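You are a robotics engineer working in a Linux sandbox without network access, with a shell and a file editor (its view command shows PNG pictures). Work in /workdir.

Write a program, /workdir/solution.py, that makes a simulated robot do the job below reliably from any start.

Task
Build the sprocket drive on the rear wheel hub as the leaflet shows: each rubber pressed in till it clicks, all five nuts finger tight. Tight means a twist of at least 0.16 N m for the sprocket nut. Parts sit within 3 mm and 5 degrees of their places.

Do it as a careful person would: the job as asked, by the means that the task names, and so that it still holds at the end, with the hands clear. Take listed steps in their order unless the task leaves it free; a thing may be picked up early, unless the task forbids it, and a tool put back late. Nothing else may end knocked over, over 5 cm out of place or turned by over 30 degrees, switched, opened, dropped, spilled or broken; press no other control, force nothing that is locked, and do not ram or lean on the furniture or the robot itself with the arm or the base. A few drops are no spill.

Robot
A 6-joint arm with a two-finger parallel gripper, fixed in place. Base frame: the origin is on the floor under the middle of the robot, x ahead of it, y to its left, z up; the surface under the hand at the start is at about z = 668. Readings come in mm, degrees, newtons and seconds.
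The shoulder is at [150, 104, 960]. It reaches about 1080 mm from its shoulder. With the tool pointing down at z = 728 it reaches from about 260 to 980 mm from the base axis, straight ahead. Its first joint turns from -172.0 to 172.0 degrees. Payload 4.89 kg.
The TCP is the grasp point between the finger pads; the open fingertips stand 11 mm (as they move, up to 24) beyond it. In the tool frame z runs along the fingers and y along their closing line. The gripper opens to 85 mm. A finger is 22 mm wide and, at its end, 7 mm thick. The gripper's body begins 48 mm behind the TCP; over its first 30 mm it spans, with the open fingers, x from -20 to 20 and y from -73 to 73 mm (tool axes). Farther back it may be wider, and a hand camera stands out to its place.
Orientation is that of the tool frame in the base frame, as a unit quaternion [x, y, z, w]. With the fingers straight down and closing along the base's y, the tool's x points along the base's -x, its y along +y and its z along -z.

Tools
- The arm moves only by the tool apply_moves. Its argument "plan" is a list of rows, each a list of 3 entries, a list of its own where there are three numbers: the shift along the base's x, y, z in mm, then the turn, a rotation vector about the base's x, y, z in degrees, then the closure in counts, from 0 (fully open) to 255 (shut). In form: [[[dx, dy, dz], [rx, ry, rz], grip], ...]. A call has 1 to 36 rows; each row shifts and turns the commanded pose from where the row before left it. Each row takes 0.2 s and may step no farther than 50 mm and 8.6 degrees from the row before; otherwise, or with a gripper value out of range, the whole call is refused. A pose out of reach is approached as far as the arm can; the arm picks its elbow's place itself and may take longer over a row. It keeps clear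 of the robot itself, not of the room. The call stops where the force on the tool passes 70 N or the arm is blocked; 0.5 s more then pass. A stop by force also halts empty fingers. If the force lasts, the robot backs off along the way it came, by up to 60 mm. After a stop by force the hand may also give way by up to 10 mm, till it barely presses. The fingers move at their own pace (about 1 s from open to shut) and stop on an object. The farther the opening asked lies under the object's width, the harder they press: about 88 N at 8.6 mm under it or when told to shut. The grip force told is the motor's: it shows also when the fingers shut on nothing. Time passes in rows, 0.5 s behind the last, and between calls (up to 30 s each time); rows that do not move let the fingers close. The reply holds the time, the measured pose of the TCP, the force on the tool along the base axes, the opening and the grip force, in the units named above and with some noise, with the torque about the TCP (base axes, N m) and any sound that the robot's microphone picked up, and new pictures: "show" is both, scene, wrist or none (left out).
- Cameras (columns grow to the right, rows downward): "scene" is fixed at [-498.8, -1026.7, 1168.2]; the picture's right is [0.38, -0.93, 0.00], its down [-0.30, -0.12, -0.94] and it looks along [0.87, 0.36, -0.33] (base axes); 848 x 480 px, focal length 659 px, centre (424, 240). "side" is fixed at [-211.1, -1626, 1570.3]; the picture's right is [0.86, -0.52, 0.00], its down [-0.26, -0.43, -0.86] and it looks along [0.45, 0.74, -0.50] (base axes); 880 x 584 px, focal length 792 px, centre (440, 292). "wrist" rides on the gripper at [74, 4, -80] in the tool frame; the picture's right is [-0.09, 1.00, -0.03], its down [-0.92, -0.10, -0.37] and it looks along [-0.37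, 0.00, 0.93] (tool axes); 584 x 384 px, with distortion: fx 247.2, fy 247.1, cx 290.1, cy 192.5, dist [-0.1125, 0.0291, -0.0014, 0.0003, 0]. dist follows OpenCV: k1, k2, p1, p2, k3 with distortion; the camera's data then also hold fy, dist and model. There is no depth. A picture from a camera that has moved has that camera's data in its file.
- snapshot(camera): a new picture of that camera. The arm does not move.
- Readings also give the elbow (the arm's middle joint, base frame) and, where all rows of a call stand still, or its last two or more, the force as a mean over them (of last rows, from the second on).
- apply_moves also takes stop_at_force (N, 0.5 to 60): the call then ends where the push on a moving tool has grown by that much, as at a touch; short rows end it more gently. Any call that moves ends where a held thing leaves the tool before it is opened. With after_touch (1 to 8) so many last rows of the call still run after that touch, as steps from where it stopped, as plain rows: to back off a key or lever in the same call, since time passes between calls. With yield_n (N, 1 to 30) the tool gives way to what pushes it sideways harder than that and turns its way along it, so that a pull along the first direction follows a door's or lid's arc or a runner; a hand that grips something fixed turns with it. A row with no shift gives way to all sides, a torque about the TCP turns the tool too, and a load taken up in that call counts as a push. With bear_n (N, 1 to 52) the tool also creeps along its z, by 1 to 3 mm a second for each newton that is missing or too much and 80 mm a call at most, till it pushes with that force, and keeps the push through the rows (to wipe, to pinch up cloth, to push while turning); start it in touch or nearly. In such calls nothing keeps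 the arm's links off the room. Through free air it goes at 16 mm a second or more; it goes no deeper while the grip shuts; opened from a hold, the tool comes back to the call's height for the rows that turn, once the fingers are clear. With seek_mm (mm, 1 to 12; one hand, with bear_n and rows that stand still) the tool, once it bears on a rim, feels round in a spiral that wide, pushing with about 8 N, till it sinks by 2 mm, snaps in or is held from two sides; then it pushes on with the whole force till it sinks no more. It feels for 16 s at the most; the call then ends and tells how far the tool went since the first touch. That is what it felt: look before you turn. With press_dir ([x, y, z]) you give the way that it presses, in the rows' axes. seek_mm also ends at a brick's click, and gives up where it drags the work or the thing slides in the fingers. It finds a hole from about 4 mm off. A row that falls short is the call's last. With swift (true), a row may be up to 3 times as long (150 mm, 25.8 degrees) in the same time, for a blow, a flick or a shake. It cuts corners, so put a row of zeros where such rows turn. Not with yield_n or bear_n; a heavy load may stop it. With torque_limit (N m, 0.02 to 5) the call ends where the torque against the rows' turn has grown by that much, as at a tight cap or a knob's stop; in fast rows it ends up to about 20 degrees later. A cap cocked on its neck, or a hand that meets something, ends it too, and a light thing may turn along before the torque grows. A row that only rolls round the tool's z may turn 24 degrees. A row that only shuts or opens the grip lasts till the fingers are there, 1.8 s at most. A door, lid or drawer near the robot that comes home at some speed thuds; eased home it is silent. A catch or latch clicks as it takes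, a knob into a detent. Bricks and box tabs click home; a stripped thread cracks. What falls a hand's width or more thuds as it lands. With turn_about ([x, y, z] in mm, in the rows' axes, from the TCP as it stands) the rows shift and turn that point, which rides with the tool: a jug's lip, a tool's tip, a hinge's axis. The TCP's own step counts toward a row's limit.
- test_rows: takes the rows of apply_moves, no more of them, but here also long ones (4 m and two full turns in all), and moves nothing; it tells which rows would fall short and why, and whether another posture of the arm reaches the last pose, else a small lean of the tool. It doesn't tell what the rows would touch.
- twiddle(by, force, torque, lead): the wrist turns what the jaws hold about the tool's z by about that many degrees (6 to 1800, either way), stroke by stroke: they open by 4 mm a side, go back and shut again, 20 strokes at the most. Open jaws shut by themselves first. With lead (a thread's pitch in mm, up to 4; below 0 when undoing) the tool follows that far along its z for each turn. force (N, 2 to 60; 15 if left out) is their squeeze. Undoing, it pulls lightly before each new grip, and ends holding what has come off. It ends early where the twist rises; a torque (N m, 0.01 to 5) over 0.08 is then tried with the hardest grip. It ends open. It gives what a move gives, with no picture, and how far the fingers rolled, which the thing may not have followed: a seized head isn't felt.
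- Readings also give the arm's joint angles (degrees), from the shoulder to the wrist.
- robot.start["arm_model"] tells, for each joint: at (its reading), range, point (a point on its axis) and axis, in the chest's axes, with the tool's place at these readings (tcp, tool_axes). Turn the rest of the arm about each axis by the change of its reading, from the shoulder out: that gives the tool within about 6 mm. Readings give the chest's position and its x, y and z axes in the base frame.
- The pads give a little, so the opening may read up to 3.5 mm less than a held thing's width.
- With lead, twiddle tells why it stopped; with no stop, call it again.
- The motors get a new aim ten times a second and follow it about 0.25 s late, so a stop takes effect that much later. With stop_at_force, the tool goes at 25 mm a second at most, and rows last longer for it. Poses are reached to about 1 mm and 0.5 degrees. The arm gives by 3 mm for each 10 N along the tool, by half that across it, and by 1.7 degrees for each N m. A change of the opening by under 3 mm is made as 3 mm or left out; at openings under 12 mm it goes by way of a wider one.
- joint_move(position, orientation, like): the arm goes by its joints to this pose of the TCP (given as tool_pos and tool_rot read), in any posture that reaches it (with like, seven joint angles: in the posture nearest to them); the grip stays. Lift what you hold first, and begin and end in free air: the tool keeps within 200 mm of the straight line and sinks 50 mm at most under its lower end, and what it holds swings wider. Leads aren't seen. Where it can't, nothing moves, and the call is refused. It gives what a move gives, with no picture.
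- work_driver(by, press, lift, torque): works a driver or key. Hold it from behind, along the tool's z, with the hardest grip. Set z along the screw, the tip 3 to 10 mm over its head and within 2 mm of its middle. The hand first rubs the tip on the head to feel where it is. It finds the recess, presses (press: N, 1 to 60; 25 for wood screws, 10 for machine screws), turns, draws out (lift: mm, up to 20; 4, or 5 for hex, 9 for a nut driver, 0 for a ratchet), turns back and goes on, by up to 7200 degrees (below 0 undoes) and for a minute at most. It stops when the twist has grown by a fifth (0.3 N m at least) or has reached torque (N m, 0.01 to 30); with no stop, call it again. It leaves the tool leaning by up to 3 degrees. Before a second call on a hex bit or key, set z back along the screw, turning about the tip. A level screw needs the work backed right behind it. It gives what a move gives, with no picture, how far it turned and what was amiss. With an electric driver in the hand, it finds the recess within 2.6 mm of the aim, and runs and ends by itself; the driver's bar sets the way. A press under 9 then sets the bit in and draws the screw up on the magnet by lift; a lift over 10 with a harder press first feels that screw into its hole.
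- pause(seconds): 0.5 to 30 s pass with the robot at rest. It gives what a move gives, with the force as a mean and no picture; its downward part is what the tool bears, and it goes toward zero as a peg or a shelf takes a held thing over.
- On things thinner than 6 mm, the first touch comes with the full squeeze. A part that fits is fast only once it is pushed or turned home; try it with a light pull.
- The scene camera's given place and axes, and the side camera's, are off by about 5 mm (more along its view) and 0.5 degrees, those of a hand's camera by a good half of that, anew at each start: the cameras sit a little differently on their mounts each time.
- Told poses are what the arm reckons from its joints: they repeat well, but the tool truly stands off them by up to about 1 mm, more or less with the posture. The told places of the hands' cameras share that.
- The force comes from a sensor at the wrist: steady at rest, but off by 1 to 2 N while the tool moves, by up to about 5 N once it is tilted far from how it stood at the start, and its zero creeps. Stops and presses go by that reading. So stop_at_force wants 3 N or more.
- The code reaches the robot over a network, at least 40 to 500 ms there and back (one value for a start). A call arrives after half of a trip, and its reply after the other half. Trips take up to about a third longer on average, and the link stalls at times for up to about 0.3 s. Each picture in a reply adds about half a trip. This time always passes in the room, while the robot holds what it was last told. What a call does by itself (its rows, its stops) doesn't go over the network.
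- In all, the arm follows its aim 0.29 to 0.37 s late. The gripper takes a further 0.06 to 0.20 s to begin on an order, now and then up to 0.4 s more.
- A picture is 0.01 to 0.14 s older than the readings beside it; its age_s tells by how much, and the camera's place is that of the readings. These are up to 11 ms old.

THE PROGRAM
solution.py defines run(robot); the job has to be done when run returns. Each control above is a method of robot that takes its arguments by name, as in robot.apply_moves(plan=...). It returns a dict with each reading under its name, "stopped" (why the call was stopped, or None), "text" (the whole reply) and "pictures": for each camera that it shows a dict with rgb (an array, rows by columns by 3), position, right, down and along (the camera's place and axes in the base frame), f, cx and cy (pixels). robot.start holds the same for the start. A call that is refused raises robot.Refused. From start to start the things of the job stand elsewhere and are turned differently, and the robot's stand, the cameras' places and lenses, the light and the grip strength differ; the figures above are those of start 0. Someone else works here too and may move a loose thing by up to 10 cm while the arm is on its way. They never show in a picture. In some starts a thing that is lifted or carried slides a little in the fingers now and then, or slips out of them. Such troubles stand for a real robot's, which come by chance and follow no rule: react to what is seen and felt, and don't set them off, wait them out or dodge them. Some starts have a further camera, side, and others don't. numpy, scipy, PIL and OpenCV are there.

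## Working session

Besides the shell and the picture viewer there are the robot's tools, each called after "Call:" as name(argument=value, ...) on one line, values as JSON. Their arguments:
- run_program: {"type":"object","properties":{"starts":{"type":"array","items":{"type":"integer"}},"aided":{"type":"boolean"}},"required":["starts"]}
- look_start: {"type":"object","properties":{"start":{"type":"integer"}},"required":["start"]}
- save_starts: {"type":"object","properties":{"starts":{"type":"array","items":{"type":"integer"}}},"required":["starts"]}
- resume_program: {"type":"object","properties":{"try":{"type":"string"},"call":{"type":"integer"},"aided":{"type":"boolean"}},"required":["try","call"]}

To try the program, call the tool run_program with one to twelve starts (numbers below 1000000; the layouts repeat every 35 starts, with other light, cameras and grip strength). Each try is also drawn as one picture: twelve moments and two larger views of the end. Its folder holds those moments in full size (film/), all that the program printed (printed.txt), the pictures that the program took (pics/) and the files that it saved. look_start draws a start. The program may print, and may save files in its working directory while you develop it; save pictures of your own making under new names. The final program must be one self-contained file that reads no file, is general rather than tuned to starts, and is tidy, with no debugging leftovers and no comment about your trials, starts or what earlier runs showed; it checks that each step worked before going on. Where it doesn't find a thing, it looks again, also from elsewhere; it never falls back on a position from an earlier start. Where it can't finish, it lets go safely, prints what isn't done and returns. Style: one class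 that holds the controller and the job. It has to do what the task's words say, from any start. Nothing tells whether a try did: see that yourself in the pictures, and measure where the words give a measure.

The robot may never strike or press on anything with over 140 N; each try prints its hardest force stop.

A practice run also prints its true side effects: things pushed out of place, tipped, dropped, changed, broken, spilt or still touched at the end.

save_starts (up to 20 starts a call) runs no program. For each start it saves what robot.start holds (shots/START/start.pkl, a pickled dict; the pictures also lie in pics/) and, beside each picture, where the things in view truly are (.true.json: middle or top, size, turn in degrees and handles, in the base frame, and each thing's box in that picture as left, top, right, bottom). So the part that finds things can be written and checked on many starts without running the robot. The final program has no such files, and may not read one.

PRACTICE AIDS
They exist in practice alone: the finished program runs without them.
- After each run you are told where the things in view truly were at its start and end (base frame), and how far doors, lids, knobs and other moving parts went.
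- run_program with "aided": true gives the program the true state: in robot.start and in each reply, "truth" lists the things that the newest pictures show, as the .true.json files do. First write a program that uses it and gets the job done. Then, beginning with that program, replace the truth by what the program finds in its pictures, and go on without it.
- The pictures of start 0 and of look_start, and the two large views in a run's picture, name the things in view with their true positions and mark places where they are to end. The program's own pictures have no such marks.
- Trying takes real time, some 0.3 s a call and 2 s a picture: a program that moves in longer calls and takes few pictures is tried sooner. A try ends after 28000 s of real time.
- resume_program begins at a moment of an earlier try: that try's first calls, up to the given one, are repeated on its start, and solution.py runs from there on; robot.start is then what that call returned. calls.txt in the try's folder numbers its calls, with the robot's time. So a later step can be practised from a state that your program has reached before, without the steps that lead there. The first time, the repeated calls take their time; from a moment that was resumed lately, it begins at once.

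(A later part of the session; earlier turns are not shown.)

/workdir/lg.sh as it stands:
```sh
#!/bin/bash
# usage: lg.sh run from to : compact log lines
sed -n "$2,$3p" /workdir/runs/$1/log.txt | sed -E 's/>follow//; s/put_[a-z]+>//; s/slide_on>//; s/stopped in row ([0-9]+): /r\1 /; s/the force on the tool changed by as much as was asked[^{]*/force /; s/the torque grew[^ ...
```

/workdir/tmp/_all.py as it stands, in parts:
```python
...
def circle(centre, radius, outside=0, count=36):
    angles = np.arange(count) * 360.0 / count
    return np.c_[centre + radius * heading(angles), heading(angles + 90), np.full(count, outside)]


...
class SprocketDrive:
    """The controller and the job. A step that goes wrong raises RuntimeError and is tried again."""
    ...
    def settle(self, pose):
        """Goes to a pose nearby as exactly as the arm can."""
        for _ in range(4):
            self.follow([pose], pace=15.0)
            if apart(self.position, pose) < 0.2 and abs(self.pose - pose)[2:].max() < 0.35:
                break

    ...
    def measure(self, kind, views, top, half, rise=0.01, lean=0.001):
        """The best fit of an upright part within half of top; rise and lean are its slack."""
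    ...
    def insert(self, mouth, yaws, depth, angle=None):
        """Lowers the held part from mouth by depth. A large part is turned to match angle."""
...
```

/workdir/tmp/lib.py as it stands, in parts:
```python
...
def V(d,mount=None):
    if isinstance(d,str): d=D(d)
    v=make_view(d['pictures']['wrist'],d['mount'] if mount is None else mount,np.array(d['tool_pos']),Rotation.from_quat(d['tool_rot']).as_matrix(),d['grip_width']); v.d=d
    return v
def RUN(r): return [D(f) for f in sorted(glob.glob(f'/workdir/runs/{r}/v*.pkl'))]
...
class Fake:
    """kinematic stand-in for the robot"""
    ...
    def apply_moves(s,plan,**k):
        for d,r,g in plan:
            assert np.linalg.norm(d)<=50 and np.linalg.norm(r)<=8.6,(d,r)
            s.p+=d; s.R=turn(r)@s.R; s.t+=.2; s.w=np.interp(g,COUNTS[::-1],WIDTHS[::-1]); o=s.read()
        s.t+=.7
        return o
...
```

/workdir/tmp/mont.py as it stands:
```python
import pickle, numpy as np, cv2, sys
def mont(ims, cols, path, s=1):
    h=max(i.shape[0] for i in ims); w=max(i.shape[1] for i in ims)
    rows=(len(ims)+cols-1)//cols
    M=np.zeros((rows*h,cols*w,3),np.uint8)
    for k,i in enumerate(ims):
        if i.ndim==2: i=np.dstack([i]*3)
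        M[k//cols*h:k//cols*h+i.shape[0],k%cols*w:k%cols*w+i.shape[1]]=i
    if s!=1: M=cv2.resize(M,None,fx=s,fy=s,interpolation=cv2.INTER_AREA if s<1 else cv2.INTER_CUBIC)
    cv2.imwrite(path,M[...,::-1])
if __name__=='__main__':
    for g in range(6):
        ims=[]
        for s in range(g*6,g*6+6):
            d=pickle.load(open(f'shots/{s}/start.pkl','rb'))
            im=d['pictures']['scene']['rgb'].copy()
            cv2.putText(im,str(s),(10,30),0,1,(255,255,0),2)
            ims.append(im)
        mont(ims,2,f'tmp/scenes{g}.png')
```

View /workdir/tmp/m.png

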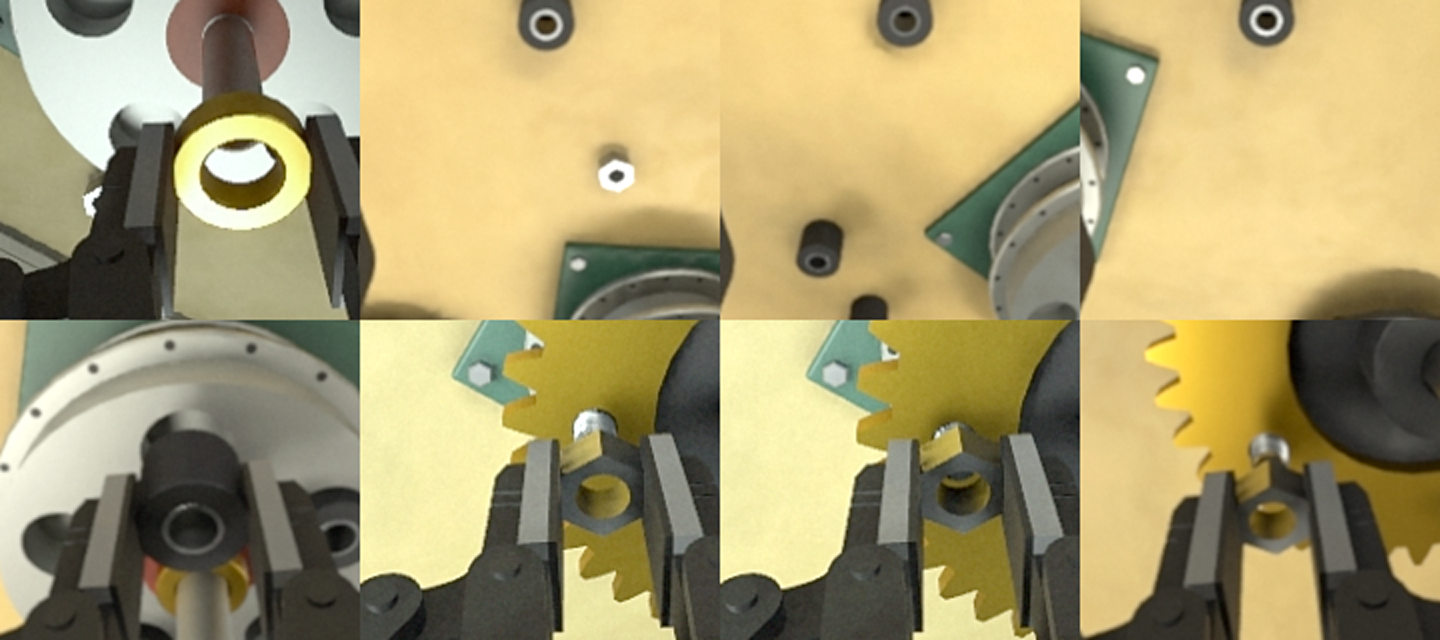

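```bash
cd /workdir && ./lg.sh 012_start0 179 205 | grep -v "look v"; echo ...; ./lg.sh 012_start0 258 297 | grep -v "look v\|settle"; echo; grep -c "put_rubber>insert>feel" runs/012_start5/log.txt; grep "press " runs/012_start5/log.txt | cut -c1-170 | sed 's/press_rubber>//; s/T\[[^]]*\]//' | tail -12
```

```text
164 t333 insert>travel d[ 6.04 -42.83 44.28] j-164.6 F[0.3, 0.4, 0.9] T[0.02] w26.5 f87.7 
 measure rubber q0.59 d[ 6.09 -42.43 32.95] a16.0 err[-0.05 0.89 0.47] yaw-142.0 tilt1
166 t334 insert>settle d[ 5.64 -44.23 38.48] j-164.5 F[-0.1, 0.2, 0.9] T[0.0] w26.5 f88.1 
167 t336 insert>settle d[ 6.24 -43.63 38.68] j-164.1 F[0.0, -0.1, 0.3] T[0.01] w26.5 f87.6 
168 t337 insert>settle d[ 6.24 -43.53 38.58] j-164.6 F[0.6, -0.2, 0.3] T[0.01] w26.5 f87.2 
169 t338 insert>settle d[ 5.74 -44.83 38.38] j-164.7 F[0.3, 0.1, 0.4] T[0.01] w26.5 f87.9 
170 t340 insert>feel d[ 6.04 -44.53 32.58] j-164.7 F[0.8, 0.2, 1.0] T[0.02] w26.5 f87.9 STOP r7 force 
171 t341 insert d[ 5.74 -44.13 44.38] j-164.6 F[0.2, 0.0, 0.2] T[0.01] w26.5 f87.9 
 measure rubber q0.50 d[ 5.48 -43.61 33.05] a8.0 err[0.34 0.72 0.57] yaw-142.0 tilt0
173 t342 insert>settle d[ 6.24 -43.83 39.18] j-164.2 F[0.0, 0.1, 0.5] T[0.01] w26.5 f87.9 
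174 t344 insert>settle d[ 6.24 -43.53 37.78] j-164.5 F[0.1, 0.3, 0.1] T[0.01] w26.5 f87.7 
175 t345 insert>settle d[ 6.74 -44.73 38.88] j-164.7 F[0.3, 0.7, 0.3] T[0.01] w26.5 f87.5 
176 t346 insert>settle d[ 6.44 -43.73 39.08] j-164.2 F[0.2, -0.2, 0.1] T[0.01] w26.5 f87.9 
177 t349 insert>feel d[ 5.84 -43.83 23.88] j-164.2 F[-0.1, 0.3, 1.4] T[0.01] w26.5 f87.9 STOP r10 force 
178 t350 release>grip d[ 5.84 -43.83 23.88] j-164.2 F[-0.5, -0.1, 0.8] T[0.01] w34.7 f0.1 
179 t352 press_rubber>press>travel d[ 5.94 -43.73 54.48] j-164.2 F[0.0, 0.3, 0.2] T[0.0] w34.7 f0.1 
180 t354 press_rubber>press>travel d[ 5.84 -43.83 39.28] j-164.6 F[0.4, 0.3, 1.1] T[0.02] w8.1 f0.0 
181 t355 press_rubber>press>settle d[ 6.74 -43.23 39.58] j-164.5 F[0.2, -0.1, 0.9] T[0.0] w8.1 f0.0 
182 t356 press_rubber>press>settle d[ 5.64 -43.83 39.38] j-164.2 F[0.0, 0.0, 0.7] T[0.01] w8.1 f0.1 
183 t358 press_rubber>press>settle d[ 6.84 -43.53 39.98] j-164.7 F[0.1, -0.5, 0.5] T[0.03] w8.1 f0.2 
184 t359 press_rubber>press>settle d[ 5.94 -43.93 39.98] j-164.6 F[0.2, -0.2, 0.4] T[0.01] w8.1 f0.1 
185 t362 press_rubber>press>feel d[ 6.04 -43.83 32.88] j-164.6 F[0.3, -0.2, 1.4] T[0.0] w8.1 f0.0 STOP r12 force 
186 t363 press_rubber>press d[ 6.14 -43.83 32.68] j-164.6 F[-0.6, 1.1, 7.8] T[0.0] w8.1 f0.0 
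187 t365 press_rubber>press d[ 6.04 -43.33 31.78] j-164.6 F[-1.8, 3.0, 13.2] T[0.03] w8.1 f0.0 {'heard': 'snap'}
188 t366 press_rubber>press>feel d[ 6.04 -43.33 43.58] j-164.6 F[0.2, 0.0, -0.5] T[0.0] w8.1 f0.0 
...
236 t450 take>pick>feel d[144.94 263.57 -10.52] j-87.9 F[0.3, -0.1, 0.9] T[0.01] w51.3 f0.0 
237 t452 take>pick>grip d[144.84 263.57 -10.52] j-87.9 F[-0.8, 0.8, 1.3] T[0.04] w40.0 f87.7 
238 t456 insert>travel d[ -0.16 -0.23 103.38] j-81.8 F[-0.2, -0.4, -4.1] T[0.02] w40.0 f87.3 
 measure carrier q0.63 d[ 0.58 -0.19 97.75] a26.4 err[0.44 0.13 0.23] yaw-100.0 tilt0
244 t468 insert>feel d[-0.16 -0.33 44.28] j-81.3 F[0.1, -0.1, -2.7] T[0.01] w40.0 f87.7 STOP r30 force 
245 t470 release>grip d[-0.16 -0.33 44.28] j-81.3 F[-0.2, -0.1, 1.5] T[0.02] w48.3 f0.0 
246 t472 find_studs>look_round>travel d[ -0.16 -0.63 128.78] j-85.1 F[-0.3, -0.1, 0.1] T[0.0] w85.1 f0.1 
248 t479 find_studs>look_round>travel d[ -0.26 -0.43 128.88] j84.9 F[-0.5, -0.1, 0.3] T[0.01] w85.1 f0.2 
 measure carrier q0.27 d[ 0.13 0.09 39.16] a25.9 lean[-0.1 0.08] err[-0.01 0.41 0.64] yaw-100.0 tilt0
250 t481 take>locate>look_round>travel d[-15.16 -86.23 93.98] j84.7 F[-0.7, 0.2, 1.1] T[0.01] w85.1 f0.0 
252 t488 take>locate>look_round>travel d[-15.06 -86.53 94.38] j-84.5 F[0.3, 0.1, 0.6] T[0.01] w85.1 f0.0 
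 measure sprocket q0.87 d[ 43.62 -191.75 -44.52] a14.9 err[0.49 0.58 0.22] yaw-111.0 tilt0
254 t497 take>pick>travel d[ 71.54 -142.73 11.98] j149.1 F[-1.7, 0.5, 1.5] T[0.03] w58.4 f0.0 
 measure sprocket q0.71 d[ 43.12 -191.82 -45.44] a14.8 err[-0.02 0.5 -0.7 ] yaw-111.0 tilt0
260 t505 take>pick>feel d[ 70.74 -142.53 -32.62] j149.0 F[-0.9, 0.9, 2.1] T[-0.03] w46.5 f0.0 
261 t507 take>pick>grip d[ 70.74 -142.53 -32.52] j149.0 F[-1.0, -0.3, 2.1] T[0.0] w35.2 f87.7 
262 t511 insert>travel d[18.14 53.67 63.08] j138.9 F[-0.7, 0.4, -0.3] T[-0.04] w35.2 f87.5 
 measure sprocket q0.63 d[ 0.77 -0.22 49.72] a25.8 err[-0.37 -0.89 -0.54] yaw-100.0 tilt0
268 t518 insert>feel d[17.84 53.87 42.68] j139.1 F[-1.7, -0.3, -0.8] T[0.0] w35.2 f87.6 STOP r12 force 
269 t520 release>grip d[17.84 53.87 42.68] j139.1 F[-1.4, 0.8, 1.8] T[-0.04] w43.2 f0.0 

7
185 t416 press d[-42.71 -22.94  32.71] j-69.7 F[-5.0, 4.7, 40.6]  w7.9 f2.4  
186 t418 press d[-42.61 -22.64  31.71] j-69.7 F[-7.9, 6.7, 48.3]  w8.2 f3.5  {'heard': 'snap'}
219 t480 press d[  7.89 -47.84  33.11] j39.9 F[-0.4, 0.6, 8.8]  w7.9 f0.1  
220 t482 press d[  8.39 -48.04  32.71] j39.9 F[-1.7, 1.6, 16.7]  w7.9 f0.2  
221 t484 press d[  8.19 -48.04  32.61] j39.8 F[-0.9, 1.8, 22.9]  w7.9 f0.4  
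222 t485 press d[  8.19 -47.94  32.51] j39.8 F[-2.2, 3.0, 31.1]  w7.9 f0.5  
223 t487 press d[  7.79 -47.94  31.71] j40.0 F[-5.1, 5.5, 36.8]  w7.9 f1.1  {'heard': 'snap'}
280 t623 press d[48.09 -8.24 33.01] j-27.6 F[0.5, 0.5, 8.3]  w7.6 f0.4  
281 t624 press d[48.49 -8.84 32.71] j-27.6 F[-1.0, 1.7, 16.3]  w7.6 f0.2  
282 t626 press d[48.59 -8.84 32.61] j-27.6 F[-2.8, 3.0, 24.3]  w7.6 f0.0  
283 t628 press d[48.49 -8.74 32.61] j-27.6 F[-1.8, 2.7, 30.0]  w7.6 f0.0  
284 t630 press d[48.09 -8.54 31.71] j-27.7 F[-3.2, 3.6, 34.9]  w7.6 f0.1  {'heard': 'snap'}
```

```bash
cd /workdir
cat > solution.py <<'EOF'
import numpy as np
def run(robot):
    Z=[0,0,0]
    r=robot.apply_moves(plan=[[[25,-20,-10],Z,0]]*6+[[Z,Z,0]])
    p0=np.array(robot.start['tool_pos'])+[150,-120,-60]; c=np.zeros(3); out=[]
    def go(d,n=1,still=1,**k):
        nonlocal c
        d=np.array(d,float); r=robot.apply_moves(plan=[[list(d/n),Z,0]]*n+[[Z,Z,0]]*still,**k); c=c+d
        e=np.array(r['tool_pos'])-p0-c
        out.append(f"{d} n{n} s{still} -> err {e.round(1)}")
    for k in range(4): go(Z)
    for ax in (0,1):
        for a in (.5,0,0,.3,.3,.3,-.3,-.3,-.3,0,.1,.1,-.1,3,0,-3,0):
            go(np.eye(3)[ax]*a)
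    for k in range(3):
        go([0,0,-10],10,1,stop_at_force=6); go(Z); go([0,0,10]); go([.4,-.4,0] if k else [-.4,.4,0])
    open('log.txt','w').write('\n'.join(out))
EOF
```

```text
(no output)
```

Call:
run_program(starts=[5], aided=true)

```text
start 5: the program ran to its end; ended at 72 s after 51 calls; force stops 0; side effects: none; picture: runs/013_start5/film.png
truly, at the start (base frame, mm): distance sleeve middle [483.0, -474.0, 784.0], turned -130.0 degrees; sprocket carrier middle [693.0, -134.0, 805.0], turned 61.0 degrees; rear sprocket middle [650.0, -516.0, 798.0], turned 131.0 degrees; wheel spacer middle [574.0, -159.0, 786.0], turned 56.0 degrees; cush rubber middle [715.0, 27.0, 791.0], turned 78.0 degrees; cush rubber middle [635.0, 94.0, 791.0], turned 95.0 degrees; cush rubber middle [471.0, -148.0, 791.0], turned 118.0 degrees; cush rubber middle [442.0, -87.0, 791.0], turned -120.0 degrees; cush rubber middle [530.0, -449.0, 791.0], turned 125.0 degrees; sprocket nut middle [791.0, -305.0, 785.0], turned -59.0 degrees; sprocket nut middle [431.0, -372.0, 785.0], turned 127.0 degrees; sprocket nut middle [497.0, -546.0, 785.0], turned 141.0 degrees; sprocket nut middle [473.0, -321.0, 785.0], turned 75.0 degrees; sprocket nut middle [322.0, -386.0, 785.0], turned -97.0 degrees
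truly, at the end (base frame, mm): distance sleeve middle [483.0, -474.0, 784.0], turned -130.0 degrees; sprocket carrier middle [693.0, -134.0, 805.0], turned 61.0 degrees; rear sprocket middle [650.0, -516.0, 798.0], turned 131.0 degrees; wheel spacer middle [574.0, -159.0, 786.0], turned 56.0 degrees; cush rubber middle [715.0, 27.0, 791.0], turned 78.0 degrees; cush rubber middle [635.0, 94.0, 791.0], turned 95.0 degrees; cush rubber middle [471.0, -148.0, 791.0], turned 118.0 degrees; cush rubber middle [442.0, -87.0, 791.0], turned -120.0 degrees; cush rubber middle [530.0, -449.0, 791.0], turned 125.0 degrees; sprocket nut middle [791.0, -305.0, 785.0], turned -59.0 degrees; sprocket nut middle [431.0, -372.0, 785.0], turned 127.0 degrees; sprocket nut middle [497.0, -546.0, 785.0], turned 141.0 degrees; sprocket nut middle [473.0, -321.0, 785.0], turned 75.0 degrees; sprocket nut middle [322.0, -386.0, 785.0], turned -97.0 degrees; second input gear middle [454.0, -585.0, 786.0], turned -72.0 degrees; fourth output gear middle [532.0, -633.0, 785.0], turned -51.0 degrees
```

```bash
cd /workdir && sed 's/ n1 s1//; s/  */ /g' runs/013_start5/log.txt | paste - - -
```

```text
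[0. 0. 0.] -> err [ 0.1 0.5 -0.4]	[0. 0. 0.] -> err [ 0.1 0.5 -0.4]	[0. 0. 0.] -> err [ 0.1 0.5 -0.4]
[0. 0. 0.] -> err [ 0.1 0.5 -0.4]	[0.5 0. 0. ] -> err [-0.4 0.5 -0.4]	[0. 0. 0.] -> err [-0.4 0.5 -0.4]
[0. 0. 0.] -> err [-0.4 0.5 -0.4]	[0.3 0. 0. ] -> err [ 0.1 0.2 -0.4]	[0.3 0. 0. ] -> err [-0.2 0.2 -0.4]
[0.3 0. 0. ] -> err [-0.5 0.2 -0.4]	[-0.3 -0. -0. ] -> err [-0.2 0.2 -0.4]	[-0.3 -0. -0. ] -> err [ 0.1 0.2 -0.4]
[-0.3 -0. -0. ] -> err [ 0.4 0.2 -0.4]	[0. 0. 0.] -> err [ 0.3 0.2 -0.4]	[0.1 0. 0. ] -> err [ 0.2 0.2 -0.4]
[0.1 0. 0. ] -> err [ 0.1 0.2 -0.4]	[-0.1 -0. -0. ] -> err [ 0.3 0.2 -0.4]	[3. 0. 0.] -> err [-0.6 0.1 -0.4]
[0. 0. 0.] -> err [-0.6 0.1 -0.4]	[-3. -0. -0.] -> err [ 0. 0. -0.2]	[0. 0. 0.] -> err [ 0.1 0. -0.3]
[0. 0.5 0. ] -> err [ 0.1 -0.5 -0.3]	[0. 0. 0.] -> err [ 0.1 -0.5 -0.2]	[0. 0. 0.] -> err [ 0.1 -0.5 -0.3]
[0. 0.3 0. ] -> err [-0.7 -0.2 -0.3]	[0. 0.3 0. ] -> err [-0.1 0.4 -0.3]	[0. 0.3 0. ] -> err [-0.1 0.1 -0.3]
[-0. -0.3 -0. ] -> err [-0.1 0.4 -0.3]	[-0. -0.3 -0. ] -> err [-0.1 0.7 -0.3]	[-0. -0.3 -0. ] -> err [-0.6 0.1 -0.3]
[0. 0. 0.] -> err [-0.5 0.1 -0.2]	[0. 0.1 0. ] -> err [-0.5 0. -0.3]	[0. 0.1 0. ] -> err [-0.5 -0.1 -0.3]
[-0. -0.1 -0. ] -> err [-0.5 0. -0.3]	[0. 3. 0.] -> err [-0.3 -0.1 -0.2]	[0. 0. 0.] -> err [-0.3 -0.2 -0.2]
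[-0. -3. -0.] -> err [-0.7 0.1 -0.1]	[0. 0. 0.] -> err [-0.6 0.2 -0.1]	[ 0. 0. -10.] n10 s1 -> err [-0.5 0.2 -0.1]
[0. 0. 0.] -> err [-0.6 0.3 -0.1]	[ 0. 0. 10.] -> err [-0.6 0. 0.2]	[-0.4 0.4 0. ] -> err [-0.2 -0.4 0.2]
[ 0. 0. -10.] n10 s1 -> err [-0. -0.1 0.1]	[0. 0. 0.] -> err [-0. -0.1 0.1]	[ 0. 0. 10.] -> err [-0. -0.1 -0.1]
[ 0.4 -0.4 0. ] -> err [-0.4 0.4 -0.2]	[ 0. 0. -10.] n10 s1 -> err [-0.6 0.1 0. ]	[0. 0. 0.] -> err [-0.6 0.2 0. ]
[ 0. 0. 10.] -> err [-0.5 0. 0.3]	[ 0.4 -0.4 0. ] -> err [ 0.2 -0.1 0.3]	
```

```bash
cd /workdir/tmp
cat > t32.py <<'EOF'
from lib import *
import lib
old=lib.part_outline
def variant(pol,ring):
    def f(kind,values,wide,tall):
        o,s=old(kind,values,wide,tall)
        if not pol: o[:36,6]=0
        if ring and kind=='rubber':
            r=circle(values[:3],6.8*wide,-1); o=np.vstack([r,o[36:]]) if ring==1 else np.vstack([o,r])
        return o,s
    return f
for r in ['012_start0','012_start5']:
    ds=RUN(r)
    for d in ds:
        if 'look_at_held' not in d['by']: continue
        v=V(d); J=SprocketDrive(Fake([500,0,900,0,0])); vars(J).update(d['state']); J.coloured=lambda *a:True
        h=d['held']; top=np.array(d['tool_pos'])+v.tool_axes@h['top']; print(h['kind'][:6].ljust(6),h['top'].round(1),end=' ')
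        for pol,ring,rise in [(1,0,.01),(0,0,.01),(1,0,3)]+[(1,1,.01),(1,2,.01),(1,1,3)]*(h['kind']=='rubber'):
            lib.part_outline=variant(pol,ring)
            p=J.measure(h['kind'],[v],top,8.,rise=rise); print(' '.join(f'{x:4.1f}' for x in ((p.top-top)@v.tool_axes)[:2+(rise>1)]),f'q{p.quality:.2f}',end=' | ')
        print()
EOF
python3 t32.py
```

```text
sleeve [-0.   0.  15.4]  1.0  0.1 q0.88 |  1.0  0.1 q0.88 |  1.6  0.2 -0.7 q0.88 | 
rubber [ 0.1 -0.  12.1]  0.3 -0.0 q0.54 |  0.3 -0.0 q0.54 | -1.7 -0.2  2.2 q0.51 |  0.5  0.1 q0.59 |  0.3  0.1 q0.64 |  2.3  0.2 -2.3 q0.59 | 
rubber [ 0.1 -0.  12.1] -0.5  0.4 q0.37 | -0.5  0.4 q0.37 | -3.8 -0.1  3.9 q0.46 | -0.5  0.2 q0.36 | -0.7 -0.1 q0.69 |  1.9  0.2 -2.7 q0.24 | 
rubber [ 1.1  0.1 12.2] -0.2 -0.3 q0.55 | -0.2 -0.3 q0.55 | -4.8 -0.7  4.9 q0.41 | -0.2 -0.5 q0.62 | -0.2 -0.4 q0.82 |  2.8 -0.2 -3.9 q0.57 | 
rubber [ 0.5 -0.  11.3] -0.9 -0.1 q0.59 | -0.9 -0.1 q0.59 | -2.8 -0.1  2.1 q0.68 | -1.2  0.0 q0.65 | -0.9 -0.0 q0.70 | -1.5  0.0  0.3 q0.67 | 
rubber [-0.4 -0.1 11.3] -0.1  0.2 q0.50 | -0.1  0.2 q0.50 | -1.9  0.1  2.0 q0.60 | -0.4  0.2 q0.54 | -0.1  0.2 q0.64 | -0.5  0.2  0.0 q0.55 | 
rubber [ 0.1 -0.  12.6] -0.4 -0.1 q0.62 | -0.4 -0.1 q0.62 | -5.0 -0.2  4.7 q0.41 | -0.3  0.1 q0.61 | -0.4  0.0 q0.83 |  2.6  0.3 -3.9 q0.40 | 
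rubber [-0.3 -0.1 12.6]  0.0  0.2 q0.60 |  0.0  0.2 q0.60 |  0.5  0.2 -0.5 q0.61 |  0.0  0.2 q0.58 |  0.0  0.2 q0.82 |  2.9  0.4 -3.9 q0.35 | 
carrie [-0.6 -0.   5.6] -0.1 -0.1 q0.63 | -0.1 -0.1 q0.63 |  0.4 -0.0 -0.7 q0.71 | 
sprock [-0.4 55.6 14.5]  0.4  0.7 q0.63 |  0.4  0.7 q0.63 |  0.9 -0.1 -1.1 q0.72 | 
nut    [-0.  -0.1 15.4] -1.0  0.1 q0.70 | -0.9  0.1 q0.71 | -0.7  0.1 -0.3 q0.70 | 
nut    [-0.4  0.1 15.1] -0.9  0.0 q0.69 | -0.9 -0.1 q0.69 | -0.3  0.0 -0.8 q0.70 | 
nut    [-0.1 -0.  16. ] -1.2 -0.0 q0.71 | -1.1 -0.0 q0.72 | -1.0 -0.0 -0.2 q0.71 | 
nut    [ 0.1 -0.  14.8] -0.5 -0.2 q0.74 | -0.3 -0.2 q0.77 | -0.8 -0.3  0.4 q0.74 | 
nut    [ 0.3 -0.  15.2] -0.3  0.2 q0.64 | -0.3  0.1 q0.66 | -0.2  0.2 -0.1 q0.64 | 
nut    [-0.   0.2 15.2] -0.1 -0.2 q0.66 | -0.1 -0.4 q0.67 | -0.7 -0.2  0.8 q0.67 | 
spacer [-0.1 -0.1 12.1] -0.3 -0.3 q0.62 | -0.3 -0.3 q0.64 | -1.4 -0.4  1.3 q0.58 | 
sleeve [-0.1 -0.1 14.5]  0.1  0.5 q0.91 |  0.1  0.5 q0.90 |  0.4  0.5 -0.4 q0.91 | 
sleeve [ 0.2  0.1 14.4] -0.3  0.0 q0.59 | -0.3 -0.4 q0.67 | -0.2  0.0 -0.1 q0.59 | 
rubber [ 0.1  0.  11.2]  0.3 -1.0 q0.69 |  0.3 -0.9 q0.66 | -1.9 -0.6  3.0 q0.73 |  0.3 -0.8 q0.64 |  0.3 -0.9 q0.65 | -0.9 -0.6  1.6 q0.66 | 
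rubber [ 0.4 -1.  11.2]  0.1 -0.3 q0.69 |  0.1 -0.2 q0.65 | -0.9 -0.1  1.2 q0.70 |  0.1 -0.0 q0.64 |  0.0 -0.2 q0.64 | -1.2  0.1  1.7 q0.66 | 
rubber [ 0.7 -0.1 10.7] -0.2 -0.1 q0.72 | -0.2 -0.1 q0.72 | -1.8  0.1  1.9 q0.64 | -0.1 -0.1 q0.74 | -0.2 -0.1 q0.86 |  1.0 -0.2 -1.2 q0.85 | 
rubber [ 0.2 -0.  11.3] -0.2  1.2 q0.60 | -0.2  1.1 q0.61 | -2.9 -0.6  3.6 q0.71 | -0.1  1.0 q0.65 | -0.2  1.1 q0.70 | -2.8  0.7  3.7 q0.78 | 
rubber [-0.4  0.1 12.2] -0.4 -0.3 q0.61 | -0.4 -0.3 q0.61 |  0.8 -0.3 -1.2 q0.75 | -0.3 -0.2 q0.62 | -0.4 -0.3 q0.72 |  0.8 -0.3 -1.3 q0.75 | 
rubber [-0.8 -0.2 12.2]  0.0  0.0 q0.69 |  0.0  0.0 q0.69 | -0.8  0.1  1.0 q0.70 |  0.1  0.1 q0.70 |  0.0  0.0 q0.75 |  1.7 -0.0 -1.8 q0.83 | 
rubber [ 0.1  0.  11.3] -1.4  1.4 q0.82 | -1.5  1.4 q0.83 | -4.2  1.3  3.5 q0.83 | -1.3  1.2 q0.83 | -1.4  1.3 q0.83 | -1.9  1.1  0.8 q0.86 | 
carrie [-0.5  0.   4.7]  0.5 -0.3 q0.67 |  0.5 -0.4 q0.68 |  0.6 -0.3 -0.2 q0.69 | 
sprock [  0.  -61.3  14.7] -0.7 -0.9 q0.67 | -0.7 -0.9 q0.67 | -0.4 -0.3 -1.3 q0.85 | 
nut    [-1.   0.  14.9]  0.0  0.0 q0.80 |  0.1  0.2 q0.79 | -1.8 -0.1  2.5 q0.73 | 
nut    [-1.   0.1 14.9] -0.1 -0.1 q0.81 | -0.1  0.0 q0.81 | -2.4 -0.3  3.0 q0.71 | 
nut    [-1.1 -0.1 14.9]  0.4  0.5 q0.80 |  0.4  0.5 q0.79 | -2.1  0.1  3.3 q0.73 | 
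nut    [ 0.4 -0.  14.7] -0.0  0.1 q0.79 |  0.0  0.3 q0.78 | -0.6  0.1  0.8 q0.79 | 
nut    [ 0.4  0.1 14.7] -0.4  0.2 q0.73 | -0.4  0.2 q0.73 | -0.3  0.1 -0.1 q0.73 | 
nut    [ 0.   0.3 14.7] -0.5 -0.5 q0.72 | -0.5 -0.3 q0.73 | -0.6 -0.5  0.1 q0.72 | 
nut    [ 0.2 -0.  15.1]  0.2 -0.0 q0.83 |  0.2 -0.0 q0.83 |  0.1 -0.0  0.2 q0.83 | 
nut    [ 0.4 -0.  15.1] -2.9 -0.3 q0.77 | -2.9 -0.4 q0.76 |  0.1 -0.2 -4.1 q0.83 | 
nut    [-2.5 -0.4 15.1] -0.1 -0.0 q0.74 | -0.1  0.0 q0.74 |  3.0  0.1 -4.3 q0.80 | 
```

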